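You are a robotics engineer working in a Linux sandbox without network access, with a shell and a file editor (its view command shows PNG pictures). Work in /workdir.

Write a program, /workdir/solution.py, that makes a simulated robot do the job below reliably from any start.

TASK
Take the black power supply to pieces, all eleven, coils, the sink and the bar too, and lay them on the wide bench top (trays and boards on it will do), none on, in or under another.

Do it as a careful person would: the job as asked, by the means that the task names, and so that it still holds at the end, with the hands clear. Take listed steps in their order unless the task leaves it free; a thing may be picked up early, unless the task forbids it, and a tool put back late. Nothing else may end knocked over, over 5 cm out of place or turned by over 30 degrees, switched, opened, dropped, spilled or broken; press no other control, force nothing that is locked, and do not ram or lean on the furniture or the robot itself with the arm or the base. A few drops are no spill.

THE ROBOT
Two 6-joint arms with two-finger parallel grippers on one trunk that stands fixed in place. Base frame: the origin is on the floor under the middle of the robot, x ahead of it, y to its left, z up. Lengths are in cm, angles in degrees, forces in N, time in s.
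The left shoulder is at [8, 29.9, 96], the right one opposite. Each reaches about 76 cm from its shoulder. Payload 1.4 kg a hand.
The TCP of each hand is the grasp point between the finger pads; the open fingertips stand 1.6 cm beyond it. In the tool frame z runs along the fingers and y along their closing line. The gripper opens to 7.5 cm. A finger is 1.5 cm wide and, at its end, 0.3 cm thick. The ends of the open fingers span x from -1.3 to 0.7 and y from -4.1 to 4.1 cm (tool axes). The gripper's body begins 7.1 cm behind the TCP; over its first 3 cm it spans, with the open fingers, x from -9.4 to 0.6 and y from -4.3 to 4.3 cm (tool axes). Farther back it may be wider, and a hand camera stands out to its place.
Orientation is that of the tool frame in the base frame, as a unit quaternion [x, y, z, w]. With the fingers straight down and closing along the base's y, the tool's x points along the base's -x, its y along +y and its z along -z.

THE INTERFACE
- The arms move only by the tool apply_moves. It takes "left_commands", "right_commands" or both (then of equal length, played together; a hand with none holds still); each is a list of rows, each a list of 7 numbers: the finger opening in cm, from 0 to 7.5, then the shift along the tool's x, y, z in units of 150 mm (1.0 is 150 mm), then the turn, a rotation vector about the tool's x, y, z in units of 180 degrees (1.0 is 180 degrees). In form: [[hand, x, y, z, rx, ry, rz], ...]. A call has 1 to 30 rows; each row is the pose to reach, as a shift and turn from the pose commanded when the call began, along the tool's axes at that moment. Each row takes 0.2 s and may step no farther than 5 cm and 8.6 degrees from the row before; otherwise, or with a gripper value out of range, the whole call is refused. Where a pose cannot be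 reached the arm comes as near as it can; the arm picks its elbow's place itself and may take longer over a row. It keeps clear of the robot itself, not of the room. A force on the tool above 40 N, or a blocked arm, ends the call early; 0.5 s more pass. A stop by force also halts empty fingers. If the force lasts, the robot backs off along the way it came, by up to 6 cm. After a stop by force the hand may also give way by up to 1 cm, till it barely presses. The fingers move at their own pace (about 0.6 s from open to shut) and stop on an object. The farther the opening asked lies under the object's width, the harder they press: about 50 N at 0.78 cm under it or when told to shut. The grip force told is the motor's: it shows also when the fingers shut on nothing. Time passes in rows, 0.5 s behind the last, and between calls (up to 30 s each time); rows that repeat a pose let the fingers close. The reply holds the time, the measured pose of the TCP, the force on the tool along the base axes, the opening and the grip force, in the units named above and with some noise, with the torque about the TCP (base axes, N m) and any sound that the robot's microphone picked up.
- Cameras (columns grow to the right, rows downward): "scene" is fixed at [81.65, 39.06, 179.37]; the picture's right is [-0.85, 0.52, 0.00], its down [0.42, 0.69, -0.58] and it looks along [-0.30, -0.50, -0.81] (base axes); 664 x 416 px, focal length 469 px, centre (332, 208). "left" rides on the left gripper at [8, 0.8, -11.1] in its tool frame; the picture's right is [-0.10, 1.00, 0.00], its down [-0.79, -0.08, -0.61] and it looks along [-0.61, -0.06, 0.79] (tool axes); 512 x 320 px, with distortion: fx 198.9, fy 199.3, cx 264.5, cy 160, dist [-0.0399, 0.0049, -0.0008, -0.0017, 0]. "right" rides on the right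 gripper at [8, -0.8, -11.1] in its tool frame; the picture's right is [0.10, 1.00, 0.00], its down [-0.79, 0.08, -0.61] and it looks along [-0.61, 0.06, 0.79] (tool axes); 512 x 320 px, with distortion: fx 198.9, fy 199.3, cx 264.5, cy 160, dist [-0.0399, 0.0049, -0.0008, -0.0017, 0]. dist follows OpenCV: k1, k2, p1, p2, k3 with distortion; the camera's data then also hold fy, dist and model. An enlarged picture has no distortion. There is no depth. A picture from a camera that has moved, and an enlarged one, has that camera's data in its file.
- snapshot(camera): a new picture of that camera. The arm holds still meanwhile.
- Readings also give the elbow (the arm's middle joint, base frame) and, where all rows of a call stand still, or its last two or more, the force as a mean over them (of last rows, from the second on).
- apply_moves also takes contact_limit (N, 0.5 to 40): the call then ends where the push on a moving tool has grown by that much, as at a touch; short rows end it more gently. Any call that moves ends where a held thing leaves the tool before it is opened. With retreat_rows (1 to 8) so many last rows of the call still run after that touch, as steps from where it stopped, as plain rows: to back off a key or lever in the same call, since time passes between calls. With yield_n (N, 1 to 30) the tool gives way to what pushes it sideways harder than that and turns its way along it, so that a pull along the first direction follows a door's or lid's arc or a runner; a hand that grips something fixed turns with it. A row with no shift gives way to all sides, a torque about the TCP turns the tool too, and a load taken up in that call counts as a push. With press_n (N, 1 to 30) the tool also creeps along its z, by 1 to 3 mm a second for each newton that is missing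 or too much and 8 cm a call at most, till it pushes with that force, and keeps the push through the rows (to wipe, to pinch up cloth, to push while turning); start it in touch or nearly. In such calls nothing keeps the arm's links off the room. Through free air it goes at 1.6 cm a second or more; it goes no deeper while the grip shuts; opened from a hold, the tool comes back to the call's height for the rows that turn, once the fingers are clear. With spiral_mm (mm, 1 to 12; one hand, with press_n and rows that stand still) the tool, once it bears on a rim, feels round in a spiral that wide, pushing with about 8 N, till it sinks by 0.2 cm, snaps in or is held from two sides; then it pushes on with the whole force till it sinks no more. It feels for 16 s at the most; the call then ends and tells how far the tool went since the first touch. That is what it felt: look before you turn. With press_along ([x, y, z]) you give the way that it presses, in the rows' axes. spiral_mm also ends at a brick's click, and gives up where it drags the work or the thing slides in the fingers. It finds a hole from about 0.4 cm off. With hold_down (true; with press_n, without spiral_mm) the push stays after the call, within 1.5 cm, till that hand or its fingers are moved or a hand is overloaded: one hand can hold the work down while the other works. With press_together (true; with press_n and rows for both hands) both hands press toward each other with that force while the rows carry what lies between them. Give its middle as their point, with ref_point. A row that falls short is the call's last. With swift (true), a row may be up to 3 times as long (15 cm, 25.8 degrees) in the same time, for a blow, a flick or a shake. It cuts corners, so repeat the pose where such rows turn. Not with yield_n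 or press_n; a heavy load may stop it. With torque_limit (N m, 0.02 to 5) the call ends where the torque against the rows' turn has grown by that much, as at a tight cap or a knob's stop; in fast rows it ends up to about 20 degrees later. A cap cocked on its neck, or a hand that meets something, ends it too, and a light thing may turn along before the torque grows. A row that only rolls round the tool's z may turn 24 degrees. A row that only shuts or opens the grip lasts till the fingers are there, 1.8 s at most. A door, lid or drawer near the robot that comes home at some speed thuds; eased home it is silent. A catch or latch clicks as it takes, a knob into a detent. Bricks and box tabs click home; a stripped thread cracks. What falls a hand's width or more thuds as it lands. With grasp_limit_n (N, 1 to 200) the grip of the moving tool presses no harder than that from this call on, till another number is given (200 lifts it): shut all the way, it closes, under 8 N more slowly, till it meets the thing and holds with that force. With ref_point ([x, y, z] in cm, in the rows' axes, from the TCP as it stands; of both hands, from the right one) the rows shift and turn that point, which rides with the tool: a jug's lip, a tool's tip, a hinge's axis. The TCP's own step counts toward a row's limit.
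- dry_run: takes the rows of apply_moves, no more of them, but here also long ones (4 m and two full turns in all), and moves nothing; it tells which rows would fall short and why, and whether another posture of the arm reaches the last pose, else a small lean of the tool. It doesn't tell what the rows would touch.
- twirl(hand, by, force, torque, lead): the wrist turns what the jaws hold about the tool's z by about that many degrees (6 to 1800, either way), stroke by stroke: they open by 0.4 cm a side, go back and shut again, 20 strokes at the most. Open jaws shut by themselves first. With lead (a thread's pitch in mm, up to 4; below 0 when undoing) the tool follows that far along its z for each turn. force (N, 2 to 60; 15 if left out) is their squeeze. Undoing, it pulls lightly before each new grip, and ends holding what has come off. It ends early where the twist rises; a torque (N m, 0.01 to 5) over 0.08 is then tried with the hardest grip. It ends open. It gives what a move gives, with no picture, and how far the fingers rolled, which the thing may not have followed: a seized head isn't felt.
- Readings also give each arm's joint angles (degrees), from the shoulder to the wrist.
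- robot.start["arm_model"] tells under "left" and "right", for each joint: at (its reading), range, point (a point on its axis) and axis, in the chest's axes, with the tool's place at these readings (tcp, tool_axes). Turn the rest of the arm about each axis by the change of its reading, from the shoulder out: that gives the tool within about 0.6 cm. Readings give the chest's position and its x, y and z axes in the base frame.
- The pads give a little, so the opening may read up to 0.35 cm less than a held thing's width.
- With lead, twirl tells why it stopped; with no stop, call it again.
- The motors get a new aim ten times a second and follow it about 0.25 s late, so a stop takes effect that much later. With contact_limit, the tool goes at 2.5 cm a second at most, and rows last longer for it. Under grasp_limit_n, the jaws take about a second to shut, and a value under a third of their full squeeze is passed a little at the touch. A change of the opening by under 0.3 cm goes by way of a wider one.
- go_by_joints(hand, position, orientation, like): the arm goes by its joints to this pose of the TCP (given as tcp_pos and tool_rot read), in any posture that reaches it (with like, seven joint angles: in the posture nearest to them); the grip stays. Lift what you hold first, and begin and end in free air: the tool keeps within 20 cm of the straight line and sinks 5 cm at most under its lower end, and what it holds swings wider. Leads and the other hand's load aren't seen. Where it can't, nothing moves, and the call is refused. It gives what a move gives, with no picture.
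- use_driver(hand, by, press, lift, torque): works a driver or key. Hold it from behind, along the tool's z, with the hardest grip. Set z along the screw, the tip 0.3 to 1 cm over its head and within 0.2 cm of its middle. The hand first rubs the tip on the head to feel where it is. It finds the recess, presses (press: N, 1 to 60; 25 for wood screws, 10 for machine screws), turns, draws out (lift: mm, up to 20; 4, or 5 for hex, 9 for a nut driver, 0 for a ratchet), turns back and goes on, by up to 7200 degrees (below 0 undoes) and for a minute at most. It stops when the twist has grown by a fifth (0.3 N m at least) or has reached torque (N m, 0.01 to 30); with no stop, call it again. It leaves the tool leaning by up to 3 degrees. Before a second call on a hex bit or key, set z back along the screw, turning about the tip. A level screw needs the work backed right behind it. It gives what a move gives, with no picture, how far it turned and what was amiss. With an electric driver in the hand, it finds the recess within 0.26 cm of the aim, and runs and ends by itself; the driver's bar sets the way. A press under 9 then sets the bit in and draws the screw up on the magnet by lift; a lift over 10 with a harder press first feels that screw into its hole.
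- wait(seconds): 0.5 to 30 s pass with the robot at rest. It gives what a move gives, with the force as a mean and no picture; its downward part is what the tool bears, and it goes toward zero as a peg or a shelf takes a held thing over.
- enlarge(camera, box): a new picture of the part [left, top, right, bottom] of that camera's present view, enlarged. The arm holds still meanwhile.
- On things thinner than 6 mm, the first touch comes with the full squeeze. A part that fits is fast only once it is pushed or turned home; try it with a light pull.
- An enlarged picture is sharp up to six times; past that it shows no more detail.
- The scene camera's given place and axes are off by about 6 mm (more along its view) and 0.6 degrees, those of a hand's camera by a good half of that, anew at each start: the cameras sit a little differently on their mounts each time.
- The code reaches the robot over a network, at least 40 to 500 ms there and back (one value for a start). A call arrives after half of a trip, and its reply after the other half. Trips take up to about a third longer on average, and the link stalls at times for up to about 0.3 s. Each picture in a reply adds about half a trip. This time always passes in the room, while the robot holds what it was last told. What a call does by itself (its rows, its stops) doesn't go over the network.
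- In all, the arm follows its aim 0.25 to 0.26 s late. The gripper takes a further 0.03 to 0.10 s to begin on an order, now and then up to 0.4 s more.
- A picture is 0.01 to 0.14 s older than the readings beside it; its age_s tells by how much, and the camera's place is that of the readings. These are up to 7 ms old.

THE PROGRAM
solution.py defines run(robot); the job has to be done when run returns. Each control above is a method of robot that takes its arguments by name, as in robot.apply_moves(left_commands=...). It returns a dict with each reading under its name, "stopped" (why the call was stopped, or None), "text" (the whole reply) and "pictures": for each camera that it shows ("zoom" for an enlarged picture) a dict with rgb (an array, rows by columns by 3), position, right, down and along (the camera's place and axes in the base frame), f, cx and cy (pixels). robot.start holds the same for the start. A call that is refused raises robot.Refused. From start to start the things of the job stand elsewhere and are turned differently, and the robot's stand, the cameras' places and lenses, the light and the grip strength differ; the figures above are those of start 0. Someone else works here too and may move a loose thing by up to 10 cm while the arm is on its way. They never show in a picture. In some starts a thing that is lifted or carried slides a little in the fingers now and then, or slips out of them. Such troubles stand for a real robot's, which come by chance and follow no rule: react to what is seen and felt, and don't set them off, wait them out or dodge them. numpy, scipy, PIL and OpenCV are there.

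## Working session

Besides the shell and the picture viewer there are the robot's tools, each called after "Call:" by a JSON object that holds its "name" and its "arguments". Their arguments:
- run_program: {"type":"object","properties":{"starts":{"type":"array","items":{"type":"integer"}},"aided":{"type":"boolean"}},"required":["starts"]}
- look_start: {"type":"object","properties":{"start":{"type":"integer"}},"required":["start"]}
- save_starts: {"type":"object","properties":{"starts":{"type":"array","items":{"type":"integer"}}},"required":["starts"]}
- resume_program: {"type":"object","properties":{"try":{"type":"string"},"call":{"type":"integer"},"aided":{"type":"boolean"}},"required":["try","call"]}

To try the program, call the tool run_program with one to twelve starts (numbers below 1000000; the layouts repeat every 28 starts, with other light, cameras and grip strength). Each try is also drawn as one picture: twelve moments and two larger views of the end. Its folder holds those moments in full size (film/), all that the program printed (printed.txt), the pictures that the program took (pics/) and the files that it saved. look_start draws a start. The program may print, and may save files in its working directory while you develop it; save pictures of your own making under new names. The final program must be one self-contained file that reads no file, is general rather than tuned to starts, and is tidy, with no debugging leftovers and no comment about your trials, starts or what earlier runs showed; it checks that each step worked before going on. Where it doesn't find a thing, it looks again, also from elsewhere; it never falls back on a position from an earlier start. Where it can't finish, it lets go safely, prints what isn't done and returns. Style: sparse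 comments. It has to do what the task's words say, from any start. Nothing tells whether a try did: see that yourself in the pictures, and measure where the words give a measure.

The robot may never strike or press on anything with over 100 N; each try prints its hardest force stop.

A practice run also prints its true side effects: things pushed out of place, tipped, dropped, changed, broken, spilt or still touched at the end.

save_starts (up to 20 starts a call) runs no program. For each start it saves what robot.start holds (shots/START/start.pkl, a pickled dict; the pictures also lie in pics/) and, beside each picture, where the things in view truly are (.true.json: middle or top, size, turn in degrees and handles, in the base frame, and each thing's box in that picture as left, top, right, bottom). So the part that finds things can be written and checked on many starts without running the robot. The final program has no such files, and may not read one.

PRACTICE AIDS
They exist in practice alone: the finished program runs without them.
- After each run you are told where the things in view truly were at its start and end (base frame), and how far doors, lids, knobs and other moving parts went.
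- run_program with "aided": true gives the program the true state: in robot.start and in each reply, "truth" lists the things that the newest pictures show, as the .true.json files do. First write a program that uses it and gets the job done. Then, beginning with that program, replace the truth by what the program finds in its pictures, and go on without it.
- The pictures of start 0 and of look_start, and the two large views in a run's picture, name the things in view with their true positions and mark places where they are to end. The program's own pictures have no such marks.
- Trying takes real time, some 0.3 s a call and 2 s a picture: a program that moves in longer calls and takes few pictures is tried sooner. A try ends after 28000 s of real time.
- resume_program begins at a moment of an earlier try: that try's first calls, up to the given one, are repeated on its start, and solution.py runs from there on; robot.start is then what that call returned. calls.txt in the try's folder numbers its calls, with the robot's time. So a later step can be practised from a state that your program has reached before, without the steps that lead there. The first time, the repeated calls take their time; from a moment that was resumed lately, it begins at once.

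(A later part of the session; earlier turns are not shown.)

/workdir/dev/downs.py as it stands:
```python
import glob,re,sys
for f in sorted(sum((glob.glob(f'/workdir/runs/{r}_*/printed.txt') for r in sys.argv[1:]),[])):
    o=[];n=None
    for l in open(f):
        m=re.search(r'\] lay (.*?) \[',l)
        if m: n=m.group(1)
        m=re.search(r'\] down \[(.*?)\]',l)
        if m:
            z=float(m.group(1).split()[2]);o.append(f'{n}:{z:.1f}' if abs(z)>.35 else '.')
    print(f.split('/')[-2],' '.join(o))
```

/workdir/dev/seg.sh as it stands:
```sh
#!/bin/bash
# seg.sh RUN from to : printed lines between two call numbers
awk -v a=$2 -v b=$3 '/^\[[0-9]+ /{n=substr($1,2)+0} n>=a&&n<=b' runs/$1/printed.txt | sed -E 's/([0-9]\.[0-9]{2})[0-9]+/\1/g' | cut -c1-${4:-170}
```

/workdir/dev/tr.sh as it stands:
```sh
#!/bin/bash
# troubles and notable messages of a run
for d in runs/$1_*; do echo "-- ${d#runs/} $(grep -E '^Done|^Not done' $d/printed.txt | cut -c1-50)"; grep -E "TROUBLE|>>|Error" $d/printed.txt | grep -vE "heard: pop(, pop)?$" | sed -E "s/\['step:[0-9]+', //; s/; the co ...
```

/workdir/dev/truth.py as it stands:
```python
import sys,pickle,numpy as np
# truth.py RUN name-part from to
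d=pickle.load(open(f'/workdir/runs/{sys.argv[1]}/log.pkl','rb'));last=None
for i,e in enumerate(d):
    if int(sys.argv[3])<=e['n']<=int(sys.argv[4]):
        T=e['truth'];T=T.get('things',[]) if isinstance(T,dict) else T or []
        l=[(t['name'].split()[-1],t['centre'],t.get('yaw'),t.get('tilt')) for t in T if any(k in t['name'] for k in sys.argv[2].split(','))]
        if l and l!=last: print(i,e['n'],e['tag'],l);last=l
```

Call:
{"name": "run_program", "arguments": {"starts": [22,18,1,2,6,11,12,14,15,17,20,26], "aided": true}}

```text
start 22: the program ran to its end; ended at 306 s after 236 calls; force stops 0; side effects: none; picture: runs/021_start22/film.png
truly, at the start (base frame, cm): wide bench top top [65.0, -12.0, 76.0], turned -90.0 degrees; black supply chassis middle [52.6, 10.7, 80.1], turned -100.0 degrees; dusty supply fan middle [47.7, 14.6, 80.2], turned -100.0 degrees; black supply hood middle [52.6, 10.7, 81.4], turned -100.0 degrees; brass hood screw middle [59.6, 14.5, 84.9], turned -100.0 degrees
truly, at the end (base frame, cm): wide bench top top [65.0, -12.0, 76.0], turned -90.0 degrees; black supply chassis middle [52.6, 10.9, 80.1], turned -100.0 degrees; dusty supply fan middle [47.7, 14.8, 80.2], turned -100.0 degrees; black supply hood middle [52.6, 10.9, 81.4], turned -100.0 degrees; brass hood screw middle [72.5, 11.8, 76.6], turned -8.0 degrees; brass hood screw middle [45.6, 7.0, 84.9], turned -100.0 degrees
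truly, parts that move: scrap scale tare button slides from 0 (shut) to 2 (open) mm: -0 at the start, -0 to -0 on the way, -0 at the end; supply rocker switch turns from -11 (shut) to 11 (open) degrees: -11 at the start, -11 to -11 on the way, -11 at the end
.92 share 0.82 surprise 0.4 [ 0.03  0.05 -0.  ]
[218 284] strokes 35 -76.71866646789732 43.28133353210268
[220 287] sight l score 0.19 share 1.00 surprise 0.2 [-0.01  0.02 -0.03]
[230 297] TROUBLE the grip missed ['step:1287', 'unscrew:1136', 'close_on:925'] w 0.01 7.49
far screw: the grip missed
Not done: far screw, near screw, hood, fan, bar, sink, coils, second coil, core, board
[236 306] end

start 18: the program ran to its end; ended at 505 s after 303 calls; force stops 0; side effects: none; picture: runs/021_start18/film.png
truly, at the start (base frame, cm): wide bench top top [65.0, 3.0, 76.0], turned -90.0 degrees; black supply chassis middle [53.8, 22.9, 80.1], turned -72.0 degrees; supply circuit board middle [55.7, 23.5, 78.7], turned -72.0 degrees; dusty supply fan middle [47.7, 24.0, 80.2], turned -72.0 degrees; black supply hood middle [53.8, 22.9, 81.4], turned -72.0 degrees; brass hood screw middle [58.2, 29.5, 84.9], turned -72.0 degrees; brass hood screw middle [49.5, 16.2, 84.9], turned -72.0 degrees
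truly, at the end (base frame, cm): wide bench top top [65.0, 3.0, 76.0], turned -90.0 degrees; black supply chassis middle [53.0, 13.5, 80.1], turned -97.0 degrees; supply circuit board middle [55.0, 13.2, 78.7], turned -97.0 degrees; comb heat sink middle [63.7, 30.1, 78.6], turned -75.0 degrees; dusty supply fan middle [50.5, 55.2, 80.0], turned -17.0 degrees; leaved steel core middle [48.9, 9.7, 78.8], turned -97.0 degrees; taped choke coil middle [49.1, 10.9, 79.3], turned -97.0 degrees; taped choke coil middle [48.7, 8.5, 79.3], turned -97.0 degrees; leaved steel bar middle [61.6, 53.0, 76.6], turned -77.0 degrees; black supply hood middle [57.4, -41.9, 81.1], turned 111.0 degrees; brass hood screw middle [50.4, 63.9, 77.1], turned -23.0 degrees; brass hood screw middle [53.8, 59.5, 76.7], turned 151.0 degrees
truly, parts that move: supply rocker switch turns from -11 (shut) to 11 (open) degrees: -11 at the start, -11 to -11 on the way, -11 at the end; scrap scale tare button slides from 0 (shut) to 2 (open) mm: -0 at the start, -0 to -0 on the way, -0 at the end; supply fan wheel turns from 0 (shut) to 360 (open) degrees: 0 at the start, 0 to 0 on the way, 0 at the end
279 458] pull 0.6401495412643925 2.1571647674326186 [-0.4 -0.1  0.1] 1.12
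[280 460] lay sink [59.   57.   80.98] turn 49.77802536746877
[281 467] >> heard: thud
[281 467] >> stopped in row 16 (left hand): the held thing left the tool; the commanded pose is now the measured one
[281 467] TROUBLE the sink slipped ['step:1291', 'take_out:1219', 'lay:1089', 'check_hold:929'] w 0.03 0.0
[303 504] end

start 1: the program ran to its end; ended at 624 s after 344 calls; force stops 0; side effects: none; picture: runs/021_start1/film.png
truly, at the start (base frame, cm): wide bench top top [45.0, -7.0, 76.0], turned -90.0 degrees; black supply chassis middle [43.9, 5.4, 80.1], turned -91.0 degrees; dusty supply fan middle [38.5, 8.5, 80.2], turned -91.0 degrees; black supply hood middle [43.9, 5.4, 81.4], turned -91.0 degrees; brass hood screw middle [50.2, 10.2, 84.9], turned -91.0 degrees; brass hood screw middle [37.6, 0.6, 84.9], turned -91.0 degrees; thumb screw middle [59.2, 10.0, 84.9], turned -90.0 degrees; pliers middle [60.4, -17.8, 76.8], turned -15.0 degrees; choke core middle [55.6, -29.7, 77.8], turned -125.0 degrees; dust brush middle [55.0, 28.0, 76.8], turned -86.0 degrees; copper coil middle [56.6, -28.9, 77.8], turned -125.0 degrees; copper coil middle [55.2, -31.0, 77.8], turned -125.0 degrees; supply hood middle [65.0, 5.0, 80.4], turned -90.0 degrees; sponge middle [64.0, 17.0, 77.6]; copper coil middle [56.5, -37.9, 77.8], turned -70.0 degrees; choke core middle [56.5, -39.2, 77.8], turned -70.0 degrees
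truly, at the end (base frame, cm): wide bench top top [45.0, -7.0, 76.0], turned -90.0 degrees; black supply chassis middle [40.1, 2.5, 80.1], turned -97.0 degrees; supply circuit board middle [39.1, 9.2, 78.8], turned -75.0 degrees; dusty supply fan middle [37.1, 47.8, 80.0], turned -20.0 degrees; leaved steel core middle [47.1, 34.2, 78.5], turned -29.0 degrees; black supply hood middle [38.8, -55.5, 81.1], turned -179.0 degrees; brass hood screw middle [40.1, 50.8, 77.1], turned 2.0 degrees; brass hood screw middle [44.1, 48.1, 77.1], turned 161.0 degrees; copper coil middle [55.2, -31.0, 77.8], turned -125.0 degrees; choke core middle [56.5, -39.2, 77.8], turned -70.0 degrees; copper coil middle [56.5, -37.9, 77.8], turned -70.0 degrees; choke core middle [55.6, -29.7, 77.8], turned -125.0 degrees; scrap scale tare button middle [55.4, 46.0, 77.9], slid to -0.0 (shut 0.0, open 0.2); copper coil middle [57.3, -40.2, 77.8], turned -70.0 degrees; copper coil middle [56.6, -28.9, 77.8], turned -125.0 degrees; dust brush middle [55.0, 28.0, 76.8], turned -86.0 degrees
truly, parts that move: scrap scale tare button slides from 0 (shut) to 2 (open) mm: -0 at the start, -0 to -0 on the way, -0 at the end; supply rocker switch turns from -11 (shut) to 11 (open) degrees: -11 at the start, -11 to -11 on the way, -11 at the end; supply fan wheel turns from 0 (shut) to 360 (open) degrees: 0 at the start, 0 to 0 on the way, 0 at the end

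[317 573] sight l score 0.43 share 0.60 surprise 31.2 [ 0.57 -0.57 -0.19]
[325 586] >> heard: pop
[325 586] pull 0.27973746149638146 2.51183783594189 [-0.5 -0.3 -2.4] 3.57
[329 598] lay board [38.   19.   79.06] turn 60.00000000000002
[330 600] DROP board [39.67  8.38 88.47]
[332 603] TROUBLE the board slipped ['step:1291', 'take_out:1219', 'lay:1089', 'check_hold:929'] w 0.0 0.01
[344 624] end

start 2: the program ran to its end; ended at 424 s after 212 calls; force stops 0; side effects: none; picture: runs/021_start2/film.png
truly, at the start (base frame, cm): wide bench top top [50.0, -2.0, 76.0], turned -90.0 degrees; black supply chassis middle [45.1, 5.7, 80.1], turned -43.0 degrees; dusty supply fan middle [39.2, 3.7, 80.2], turned -43.0 degrees; black supply hood middle [45.1, 5.7, 81.4], turned -43.0 degrees; brass hood screw middle [45.7, 13.6, 84.9], turned -43.0 degrees; brass hood screw middle [44.6, -2.2, 84.9], turned -43.0 degrees; choke core middle [60.6, -24.7, 77.8], turned -125.0 degrees; copper coil middle [60.2, -26.0, 77.8], turned -125.0 degrees; copper coil middle [61.6, -23.9, 77.8], turned -125.0 degrees; pliers middle [65.4, -12.8, 76.8], turned -15.0 degrees; steel yoke middle [63.1, -26.5, 77.8], turned -125.0 degrees; dust brush middle [60.0, 33.0, 76.8], turned -86.0 degrees; copper coil middle [61.5, -32.9, 77.8], turned -70.0 degrees; supply hood middle [70.0, 10.0, 80.4], turned -90.0 degrees; choke core middle [61.5, -34.2, 77.8], turned -70.0 degrees; copper coil middle [62.3, -35.2, 77.8], turned -70.0 degrees
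truly, at the end (base frame, cm): wide bench top top [50.0, -2.0, 76.0], turned -90.0 degrees; black supply chassis middle [42.7, 2.2, 80.1], turned -97.0 degrees; supply circuit board middle [44.7, 2.0, 78.7], turned -97.0 degrees; comb heat sink middle [44.2, -2.2, 79.4], turned -97.0 degrees; dusty supply fan middle [39.8, 5.4, 80.0], turned -91.0 degrees; leaved steel core middle [38.6, -1.7, 78.8], turned -97.0 degrees; taped choke coil middle [38.8, -0.4, 79.3], turned -97.0 degrees; taped choke coil middle [38.5, -2.9, 79.3], turned -97.0 degrees; leaved steel bar middle [38.6, -1.7, 81.9], turned -97.0 degrees; black supply hood middle [41.2, -54.7, 81.1], turned -177.0 degrees; brass hood screw middle [47.6, 54.7, 77.1], turned 24.0 degrees; choke core middle [61.5, -34.2, 77.8], turned -70.0 degrees; dust brush middle [60.0, 33.0, 76.8], turned -86.0 degrees; copper coil middle [61.5, -32.9, 77.8], turned -70.0 degrees; copper coil middle [60.2, -26.0, 77.8], turned -125.0 degrees; copper coil middle [62.3, -35.2, 77.8], turned -70.0 degrees
truly, parts that move: scrap scale tare button slides from 0 (shut) to 2 (open) mm: -0 at the start, -0 to -0 on the way, -0 at the end
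8 13.1]
[180 361] sight l score 0.54 share 0.45 surprise 10.2 [-0.28 -0.27  0.11]
[188 375] sight l score 0.56 share 0.45 surprise 0.8 [-0.02 -0.03  0.03]
[195 388] >> heard: pop
[195 388] pull 0.8237695975377051 1.984440254250842 [-0.4 -0.3 -1.4] 2.4
[196 390] DROP fan [37.07  5.83 90.15]
[198 394] TROUBLE the fan slipped ['step:1291', 'take_out:1218', 'check_hold:929'] w 0.01 0.0
[212 424] end

start 6: the program ran to its end; ended at 380 s after 224 calls; force stops 0; side effects: none; picture: runs/021_start6/film.png
truly, at the start (base frame, cm): wide bench top top [50.0, -7.0, 76.0], turned -90.0 degrees; black supply chassis middle [47.5, 5.8, 80.1], turned -73.0 degrees; dusty supply fan middle [41.4, 7.0, 80.2], turned -73.0 degrees; black supply hood middle [47.5, 5.8, 81.4], turned -73.0 degrees; brass hood screw middle [52.0, 12.4, 84.9], turned -73.0 degrees; brass hood screw middle [43.1, -0.8, 84.9], turned -73.0 degrees; thumb screw middle [64.2, 10.0, 84.9], turned -90.0 degrees; dust brush middle [60.0, 28.0, 76.8], turned -86.0 degrees; choke core middle [60.6, -29.7, 77.8], turned -125.0 degrees; copper coil middle [60.2, -31.0, 77.8], turned -125.0 degrees; copper coil middle [61.6, -28.9, 77.8], turned -125.0 degrees; pliers middle [65.4, -17.8, 76.8], turned -15.0 degrees; steel yoke middle [63.1, -31.5, 77.8], turned -125.0 degrees; copper coil middle [61.5, -37.9, 77.8], turned -70.0 degrees; choke core middle [61.5, -39.2, 77.8], turned -70.0 degrees
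truly, at the end (base frame, cm): wide bench top top [50.0, -7.0, 76.0], turned -90.0 degrees; black supply chassis middle [43.2, 2.7, 80.1], turned -97.0 degrees; supply circuit board middle [45.2, 2.5, 78.7], turned -97.0 degrees; comb heat sink middle [44.7, -1.7, 79.4], turned -97.0 degrees; dusty supply fan middle [47.9, 14.1, 77.7], turned -73.0 degrees; leaved steel core middle [39.1, -1.1, 78.8], turned -97.0 degrees; taped choke coil middle [39.3, 0.1, 79.3], turned -97.0 degrees; taped choke coil middle [39.0, -2.3, 79.3], turned -97.0 degrees; leaved steel bar middle [39.1, -1.1, 81.9], turned -97.0 degrees; black supply hood middle [42.1, -55.7, 81.1], turned -177.0 degrees; brass hood screw middle [42.7, 51.7, 77.1], turned 74.0 degrees; brass hood screw middle [47.5, 49.0, 77.1], turned -176.0 degrees; copper coil middle [60.2, -31.0, 77.8], turned -125.0 degrees; choke core middle [61.5, -39.2, 77.8], turned -70.0 degrees; choke core middle [60.6, -29.7, 77.8], turned -125.0 degrees; copper coil middle [61.5, -37.9, 77.8], turned -70.0 degrees
truly, parts that move: scrap scale tare button slides from 0 (shut) to 2 (open) mm: -0 at the start, -0 to -0 on the way, -0 at the end
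  0.26]
[192 326] sight l score 0.57 share 0.57 surprise 5.2 [-0.21 -0.    0.02]
[200 338] >> heard: pop
[200 338] pull 0.8264116821659258 1.986792628353001 [-0.6 -0.7 -0.3] 2.39
[201 340] lay fan [39.   48.   83.51] turn 70.00000000000001
[202 343] DROP fan [37.61 11.97 93.37]
[204 346] TROUBLE the fan slipped ['step:1291', 'take_out:1219', 'lay:1089', 'check_hold:929'] w 0.0 0.01
[224 379] end

start 11: the program ran to its end; ended at 277 s after 174 calls; force stops 0; side effects: none; picture: runs/021_start11/film.png
truly, at the start (base frame, cm): wide bench top top [50.0, -2.0, 76.0], turned -90.0 degrees; black supply chassis middle [44.5, 23.5, 80.1], turned -94.0 degrees; dusty supply fan middle [39.2, 26.8, 80.2], turned -94.0 degrees; black supply hood middle [44.5, 23.5, 81.4], turned -94.0 degrees; brass hood screw middle [51.0, 28.1, 84.9], turned -94.0 degrees; brass hood screw middle [38.0, 18.9, 84.9], turned -94.0 degrees; dust brush middle [60.0, 33.0, 76.8], turned -86.0 degrees; thumb screw middle [64.2, 15.0, 84.9], turned -90.0 degrees
truly, at the end (base frame, cm): wide bench top top [50.0, -2.0, 76.0], turned -90.0 degrees; black supply chassis middle [43.5, 2.7, 80.1], turned -100.0 degrees; dusty supply fan middle [38.6, 6.6, 80.2], turned -100.0 degrees; black supply hood middle [42.9, 2.6, 81.4], turned -102.0 degrees; brass hood screw middle [43.0, 51.5, 77.1], turned -11.0 degrees; brass hood screw middle [43.8, 56.7, 77.1], turned -169.0 degrees; thumb screw middle [64.2, 15.0, 84.9], turned -90.0 degrees; supply hood middle [70.0, 10.0, 80.4], turned -90.0 degrees; pliers middle [65.4, -12.8, 76.8], turned -15.0 degrees; dead supply board middle [69.5, 10.0, 79.2], turned -90.0 degrees; dead power supply middle [69.5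, 10.0, 80.1], turned -90.0 degrees; choke core middle [60.6, -24.7, 77.8], turned -125.0 degrees; copper coil middle [61.6, -23.9, 77.8], turned -125.0 degrees; copper coil middle [60.2, -26.0, 77.8], turned -125.0 degrees; scrap card middle [73.5, -3.5, 76.6], turned -118.0 degrees; sponge middle [69.0, 22.0, 77.6]
truly, parts that move: scrap scale tare button slides from 0 (shut) to 2 (open) mm: -0 at the start, -0 to -0 on the way, -0 at the end
05  0.03]
[160 258] hood up [-0.15  0.12  0.91] [-0.2   0.59  0.06] [-0.2  0.  -3.5] 0.28
[161 260] hood up [-0.18 -0.06  4.12] [-0.89  1.1  -0.01] [-0.7 -0.1 -3.5] 0.28
[162 261] DROP hood [42.92  2.11 92.84]
[164 264] hood up [-0.05 -0.08  6.95] [ 0.01 -0.43 -0.24] [ 0.   0.3 -0.6] 0.0
[164 264] TROUBLE the hood slipped ['step:1289', 'lift_hood:1179', 'check_hold:929'] w 2.77 0.0
[174 276] end

start 12: the program ran to its end; ended at 294 s after 172 calls; force stops 0; side effects: none; picture: runs/021_start12/film.png
truly, at the start (base frame, cm): wide bench top top [55.0, -2.0, 76.0], turned -90.0 degrees; black supply chassis middle [49.9, 18.1, 80.1], turned -29.0 degrees; dusty supply fan middle [44.6, 14.7, 80.2], turned -29.0 degrees; black supply hood middle [49.9, 18.1, 81.4], turned -29.0 degrees; brass hood screw middle [48.6, 25.9, 84.9], turned -29.0 degrees; thumb screw middle [69.2, 15.0, 84.9], turned -90.0 degrees; dust brush middle [65.0, 33.0, 76.8], turned -86.0 degrees
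truly, at the end (base frame, cm): wide bench top top [55.0, -2.0, 76.0], turned -90.0 degrees; black supply chassis middle [44.3, 2.3, 80.1], turned -98.0 degrees; supply circuit board middle [46.2, 2.0, 78.7], turned -98.0 degrees; dusty supply fan middle [39.2, 6.0, 80.2], turned -98.0 degrees; taped choke coil middle [40.3, -0.2, 79.3], turned -98.0 degrees; taped choke coil middle [40.0, -2.7, 79.3], turned -98.0 degrees; black supply hood middle [43.2, -2.0, 84.5], turned -96.0 degrees; brass hood screw middle [46.0, 54.7, 77.1], turned 2.0 degrees; thumb screw middle [69.2, 15.0, 84.9], turned -90.0 degrees; pliers middle [70.4, -12.8, 76.8], turned -15.0 degrees; supply hood middle [75.0, 10.0, 80.4], turned -90.0 degrees; dead supply board middle [74.5, 10.0, 79.2], turned -90.0 degrees; choke core middle [65.6, -24.7, 77.8], turned -125.0 degrees; copper coil middle [66.6, -23.9, 77.8], turned -125.0 degrees; dead power supply middle [74.5, 10.0, 80.1], turned -90.0 degrees; copper coil middle [65.2, -26.0, 77.8], turned -125.0 degrees
truly, parts that move: scrap scale tare button slides from 0 (shut) to 2 (open) mm: -0 at the start, -0 to -0 on the way, -0 at the end; supply rocker switch turns from -11 (shut) to 11 (open) degrees: -11 at the start, -11 to -11 on the way, -11 at the end
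] [-0.4  0.7 -4. ] 3.16
[158 272] hood up [ 0.14 -0.02 10.6 ] [-0.16 -0.49  0.03] [-3.6 -3.1 -4. ] 3.16
[159 273] hood up [ 0.15  0.06 10.64] [ 0.28 -0.37 -0.19] [ 0.5 -0.5 -2.8] 3.16
[159 273] lay hood [ 47.   -49.    86.44] turn -70.0
[160 275] DROP hood [43.93 -1.34 97.29]
[162 278] TROUBLE the hood slipped ['step:1289', 'lift_hood:1182', 'lay:1089', 'check_hold:929'] w 2.75 0.0
[172 293] end

start 14: the program ran to its end; ended at 481 s after 252 calls; force stops 0; side effects: none; picture: runs/021_start14/film.png
truly, at the start (base frame, cm): wide bench top top [55.0, -7.0, 76.0], turned -90.0 degrees; black supply chassis middle [46.4, -1.6, 80.1], turned -89.0 degrees; dusty supply fan middle [40.8, 1.3, 80.2], turned -89.0 degrees; black supply hood middle [46.4, -1.6, 81.4], turned -89.0 degrees; brass hood screw middle [52.5, 3.5, 84.9], turned -89.0 degrees; brass hood screw middle [40.2, -6.7, 84.9], turned -89.0 degrees; choke core middle [65.6, -29.7, 77.8], turned -125.0 degrees; copper coil middle [65.2, -31.0, 77.8], turned -125.0 degrees
truly, at the end (base frame, cm): wide bench top top [55.0, -7.0, 76.0], turned -90.0 degrees; black supply chassis middle [44.0, -0.6, 80.1], turned -97.0 degrees; supply circuit board middle [46.0, -0.9, 78.7], turned -97.0 degrees; comb heat sink middle [45.5, -5.0, 79.4], turned -97.0 degrees; dusty supply fan middle [53.3, 42.3, 80.0], turned -17.0 degrees; leaved steel core middle [39.9, -4.5, 78.8], turned -97.0 degrees; taped choke coil middle [40.1, -3.2, 79.3], turned -97.0 degrees; taped choke coil middle [39.8, -5.7, 79.3], turned -97.0 degrees; leaved steel bar middle [39.1, 4.7, 76.8], turned 88.0 degrees; black supply hood middle [46.8, -55.8, 81.1], turned -87.0 degrees; brass hood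 screw middle [53.7, 47.3, 77.1], turned 43.0 degrees; brass hood screw middle [48.6, 48.5, 77.1], turned 33.0 degrees; copper coil middle [65.2, -31.0, 77.8], turned -125.0 degrees; choke core middle [66.5, -39.2, 77.8], turned -70.0 degrees; choke core middle [65.6, -29.7, 77.8], turned -125.0 degrees; scrap scale tare button middle [65.4, 46.0, 77.9], slid to -0.0 (shut 0.0, open 0.2)
truly, parts that move: scrap scale tare button slides from 0 (shut) to 2 (open) mm: -0 at the start, -0 to -0 on the way, -0 at the end; supply fan wheel turns from 0 (shut) to 360 (open) degrees: 0 at the start, 0 to 0 on the way, 0 at the end
3.0 [-0.11 -0.09  0.15]
[225 426] sight l score 0.56 share 0.60 surprise 3.6 [-0.  -0.   0.2]
[233 441] >> heard: pop
[233 441] pull 0.6131426246217018 2.1503555376388164 [-0.3  0.6 -0.5] 3.81
[234 442] lay bar [46.   53.   77.97] turn 0.0
[235 446] DROP bar [41.22 -1.93 87.43]
[237 449] TROUBLE the bar slipped ['step:1291', 'take_out:1219', 'lay:1089', 'check_hold:929'] w 0.01 0.0
[252 481] end

start 15: the program ran to its end; ended at 711 s after 455 calls; force stops 0; side effects: none; picture: runs/021_start15/film.png
truly, at the start (base frame, cm): wide bench top top [60.0, -7.0, 76.0], turned -90.0 degrees; black supply chassis middle [48.3, -0.8, 80.1], turned -83.0 degrees; dusty supply fan middle [42.4, 1.5, 80.2], turned -83.0 degrees; black supply hood middle [48.3, -0.8, 81.4], turned -83.0 degrees; brass hood screw middle [53.8, 4.9, 84.9], turned -83.0 degrees; brass hood screw middle [42.7, -6.5, 84.9], turned -83.0 degrees
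truly, at the end (base frame, cm): wide bench top top [60.0, -7.0, 76.0], turned -90.0 degrees; black supply chassis middle [47.9, -0.2, 80.1], turned -96.0 degrees; supply circuit board middle [49.9, -0.4, 78.7], turned -96.0 degrees; comb heat sink middle [49.4, -4.6, 79.4], turned -96.0 degrees; dusty supply fan middle [55.3, 44.5, 80.0], turned -16.0 degrees; leaved steel core middle [43.9, -4.1, 78.8], turned -96.0 degrees; taped choke coil middle [44.0, -2.8, 79.3], turned -96.0 degrees; taped choke coil middle [43.7, -5.3, 79.3], turned -96.0 degrees; leaved steel bar middle [59.3, 35.7, 76.6], turned -76.0 degrees; black supply hood middle [51.1, -51.4, 81.1], turned -96.0 degrees; brass hood screw middle [56.4, 49.4, 77.1], turned -25.0 degrees; brass hood screw middle [52.3, 50.6, 77.1], turned 153.0 degrees
truly, parts that move: scrap scale tare button slides from 0 (shut) to 2 (open) mm: -0 at the start, -0 to -0 on the way, -0 at the end; supply fan wheel turns from 0 (shut) to 360 (open) degrees: 0 at the start, 0 to 0 on the way, 0 at the end
 688] sight l score 0.52 share 0.56 surprise 5.9 [-0.13  0.13  0.07]
[448 696] sight l score 0.36 share 0.55 surprise 5.8 [ 0.13 -0.11 -0.04]
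[448 696] TROUBLE the left arm cannot reach there ['step:1291', 'take_out:1206', 'descend:916', 'move:407', 'play2:1408', 'play:1397', 'play:366'] w 2.5 0.0
sink: the left arm cannot reach there
Not done: sink, coils, second coil, core, board
[455 710] end

start 17: the program ran to its end; ended at 500 s after 313 calls; force stops 0; side effects: none; picture: runs/021_start17/film.png
truly, at the start (base frame, cm): wide bench top top [60.0, -7.0, 76.0], turned -90.0 degrees; black supply chassis middle [49.5, 3.4, 80.1], turned -95.0 degrees; dusty supply fan middle [44.3, 6.9, 80.2], turned -95.0 degrees; black supply hood middle [49.5, 3.4, 81.4], turned -95.0 degrees; brass hood screw middle [56.1, 7.8, 84.9], turned -95.0 degrees; brass hood screw middle [42.8, -1.0, 84.9], turned -95.0 degrees
truly, at the end (base frame, cm): wide bench top top [60.0, -7.0, 76.0], turned -90.0 degrees; black supply chassis middle [49.5, 3.7, 80.1], turned -94.0 degrees; supply circuit board middle [51.5, 3.6, 78.7], turned -94.0 degrees; comb heat sink middle [58.3, 39.6, 78.4], turned -54.0 degrees; dusty supply fan middle [53.2, 46.4, 80.0], turned -24.0 degrees; leaved steel core middle [45.6, -0.3, 78.8], turned -94.0 degrees; taped choke coil middle [44.8, 9.6, 78.6], turned -126.0 degrees; taped choke coil middle [51.2, -1.4, 78.8], turned -111.0 degrees; black supply hood middle [52.1, -52.7, 81.1], turned -175.0 degrees; brass hood screw middle [51.3, 52.0, 77.1], turned -24.0 degrees; brass hood screw middle [47.3, 50.3, 77.1], turned 66.0 degrees
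truly, parts that move: scrap scale tare button slides from 0 (shut) to 2 (open) mm: -0 at the start, -0 to -0 on the way, -0 at the end; supply rocker switch turns from -11 (shut) to 11 (open) degrees: -11 at the start, -11 to -11 on the way, -11 at the end; supply fan wheel turns from 0 (shut) to 360 (open) degrees: 0 at the start, 0 to 0 on the way, 0 at the end; dead supply fan wheel turns from 0 (shut) to 360 (open) degrees: 0 at the start, 0 to 0 on the way, 0 at the end
 heard: pop
[293 463] >> heard: pop
[293 463] pull 1.8242301287853593 0.9661381056456548 [ 1.2 -0.4 -3.2] 4.64
[294 465] pull 1.595723948344542 2.3920893338855365 [ 0.9 -1.3 -2.7] 4.64
[295 467] lay coils [59.   32.   79.35] turn 50.0
[296 470] DROP coils [46.88  1.82 88.62]
[298 473] TROUBLE the coils slipped ['step:1291', 'take_out:1219', 'lay:1089', 'check_hold:929'] w 0.02 0.02
[313 500] end

start 20: the program ran to its end; ended at 557 s after 327 calls; force stops 0; side effects: none; picture: runs/021_start20/film.png
truly, at the start (base frame, cm): wide bench top top [60.0, -12.0, 76.0], turned -90.0 degrees; black supply chassis middle [50.1, 8.0, 80.1], turned -88.0 degrees; dusty supply fan middle [44.5, 10.8, 80.2], turned -88.0 degrees; black supply hood middle [50.1, 8.0, 81.4], turned -88.0 degrees; brass hood screw middle [56.1, 13.2, 84.9], turned -88.0 degrees; brass hood screw middle [44.1, 2.7, 84.9], turned -88.0 degrees
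truly, at the end (base frame, cm): wide bench top top [60.0, -12.0, 76.0], turned -90.0 degrees; black supply chassis middle [48.0, 6.0, 80.1], turned -94.0 degrees; supply circuit board middle [50.0, 5.9, 78.7], turned -94.0 degrees; comb heat sink middle [57.6, 43.2, 78.4], turned -86.0 degrees; dusty supply fan middle [48.9, 45.9, 80.0], turned -36.0 degrees; leaved steel core middle [43.6, 7.4, 77.9], turned -141.0 degrees; taped choke coil middle [46.2, 39.8, 77.8], turned -25.0 degrees; taped choke coil middle [49.4, 33.3, 77.8], turned -25.0 degrees; leaved steel bar middle [54.8, 36.4, 76.6], turned -56.0 degrees; black supply hood middle [52.3, -52.6, 81.1], turned -177.0 degrees; brass hood screw middle [58.0, 47.7, 77.1], turned -68.0 degrees
truly, parts that move: scrap scale tare button slides from 0 (shut) to 2 (open) mm: -0 at the start, -0 to -0 on the way, -0 at the end; supply rocker switch turns from -11 (shut) to 11 (open) degrees: -11 at the start, -11 to -11 on the way, -11 at the end; supply fan wheel turns from 0 (shut) to 360 (open) degrees: 0 at the start, 0 to 0 on the way, 0 at the end
[308 520] pull 3.3804101209623525 0.5725480461246235 [  1.5   0.  -13.2] 3.53
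[309 522] >> heard: pop
[309 522] pull 1.2705038322125546 3.892294225616425 [ 1.9 -0.2 -1.2] 3.53
[310 524] lay core [59.   30.   80.68] turn 39.99999999999999
[311 526] DROP core [46.35  4.86 89.89]
[313 529] TROUBLE the core slipped ['step:1291', 'take_out:1219', 'lay:1089', 'check_hold:929'] w 0.01 0.0
[327 557] end

start 26: the program ran to its end; ended at 545 s after 271 calls; force stops 0; side effects: none; picture: runs/021_start26/film.png
truly, at the start (base frame, cm): wide bench top top [45.0, -7.0, 76.0], turned -90.0 degrees; black supply chassis middle [37.7, 15.7, 80.1], turned -88.0 degrees; dusty supply fan middle [32.1, 18.5, 80.2], turned -88.0 degrees; black supply hood middle [37.7, 15.7, 81.4], turned -88.0 degrees; brass hood screw middle [43.7, 21.0, 84.9], turned -88.0 degrees; brass hood screw middle [31.7, 10.5, 84.9], turned -88.0 degrees; dust brush middle [55.0, 28.0, 76.8], turned -86.0 degrees; thumb screw middle [59.2, 10.0, 84.9], turned -90.0 degrees; sponge middle [64.5, 18.0, 77.6]; sleeved loom middle [63.9, 29.6, 76.8]; scrap scale tare button middle [55.4, 46.0, 77.9], slid to -0.0 (shut 0.0, open 0.2); supply rocker switch middle [67.4, 26.6, 80.6], turned to -11.0 degrees (shut -11.0, open 11.0); mended supply connector middle [62.5, 36.0, 76.5], turned 0.0 degrees; supply hood middle [65.0, 5.0, 80.4], turned -90.0 degrees; start bridge middle [62.5, 38.0, 76.5], turned 0.0 degrees; dead supply board middle [64.5, 5.0, 79.2], turned -90.0 degrees
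truly, at the end (base frame, cm): wide bench top top [45.0, -7.0, 76.0], turned -90.0 degrees; black supply chassis middle [43.4, 2.6, 80.1], turned -99.0 degrees; supply circuit board middle [45.4, 2.3, 78.7], turned -99.0 degrees; leaved steel core middle [39.2, -1.0, 78.8], turned -99.0 degrees; taped choke coil middle [46.1, -1.2, 78.8], turned -104.0 degrees; taped choke coil middle [42.3, -2.1, 79.9], turned -136.0 degrees; black supply hood middle [35.7, -49.4, 81.1], turned -179.0 degrees; brass hood screw middle [33.5, 52.5, 77.1], turned 32.0 degrees; brass hood screw middle [29.4, 52.9, 77.1], turned -158.0 degrees; copper coil middle [55.2, -31.0, 77.8], turned -125.0 degrees; scrap scale tare button middle [55.4, 46.0, 77.9], slid to -0.0 (shut 0.0, open 0.2); choke core middle [56.5, -39.2, 77.8], turned -70.0 degrees; copper coil middle [56.5, -37.9, 77.8], turned -70.0 degrees; choke core middle [55.6, -29.7, 77.8], turned -125.0 degrees; copper coil middle [57.3, -40.2, 77.8], turned -70.0 degrees; dust brush middle [55.0, 28.0, 76.8], turned -86.0 degrees
truly, parts that move: scrap scale tare button slides from 0 (shut) to 2 (open) mm: -0 at the start, -0 to -0 on the way, -0 at the end; supply rocker switch turns from -11 (shut) to 11 (open) degrees: -11 at the start, -11 to -11 on the way, -11 at the end
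[246 490] sight l score 0.56 share 0.65 surprise 4.3 [0.   0.01 0.19]
[252 506] >> heard: pop, pop
[252 506] pull 1.9436340491657944 0.8723025089515346 [ 0.6  0.  -4.5] 4.67
[253 509] pull 1.7449998818179324 2.2716570085836167 [ 1.3 -1.5 -3.4] 4.67
[254 510] DROP coils [39.15 -0.71 85.24]
[256 514] TROUBLE the coils slipped ['step:1291', 'take_out:1218', 'check_hold:929'] w 0.0 0.0
[271 545] end
```

```bash
cd /workdir; dev/tr.sh 021 120 3 | grep -v "slipped"; dev/seg.sh 021_start22 14 62 130 | grep -v sight; python3 dev/truth.py 021_start22 "brass" 0 70;  python3 dev/downs.py 021 | grep ":"
```

```text
-- 021_start1 
-- 021_start11 
-- 021_start12 
-- 021_start14 
-- 021_start15 Not done: sink, coils, second coil, core, board
[251 373] ! the left arm cannot reach there take_out:1206, descend:916, move:407, play2:1408, play:1397, play:366] w 2.5
[279 419] ! the left arm cannot reach there take_out:1206, descend:916, move:407, play2:1408, play:1397, play:366] w 2.4
[308 466] ! the left arm cannot reach there take_out:1206, descend:916, move:407, play2:1408, play:1397, play:366] w 2.4
-- 021_start17 
[218 334] ! the grip missed take_out:1207, close_on:925] w 4.74 0.0
-- 021_start18 
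[248 401] ! something is in the hands way take_out:1206, descend:920] w 2.46 0.0
[281 467] >> heard: thud
[281 467] >> stopped in row 16 (left hand): the held thing left the tool
-- 021_start2 
-- 021_start20 
-- 021_start22 Not done: far screw, near screw, hood, fan, bar, s
[94 120] >> heard: thud
[98 125] ! the grip missed unscrew:1136, close_on:925] w 0.0 7.49
[117 150] ! the grip missed unscrew:1136, close_on:925] w 0.01 7.49
-- 021_start26 
-- 021_start6 
[16 19] area 526.75 2.05
[16 19] edge 42.0 work [  52.3    10.34 -100.  ] [ 9.2  6.2 12.2  3.2  0.5  1. ]
[16 19] ===== far screw [  51.37   10.35 -100.31]
[20 23] strokes 35 -76.74 43.25
0 6 sight [('screw', [59.6, 14.5, 84.9], -100.0, 0), ('screw', [45.6, 6.9, 84.9], -100.0, 0)]
8 22 sight [('screw', [59.6, 14.5, 84.9], -100.0, 0)]
021_start15 . . hood:0.7 . .
021_start17 . . hood:0.5 . . .
021_start18 . . hood:0.8 . .
021_start20 . . hood:0.4 . . . . .
021_start26 far screw:0.4 near screw:0.4 . fan:1.6 fan:1.5 . sink:0.6
```

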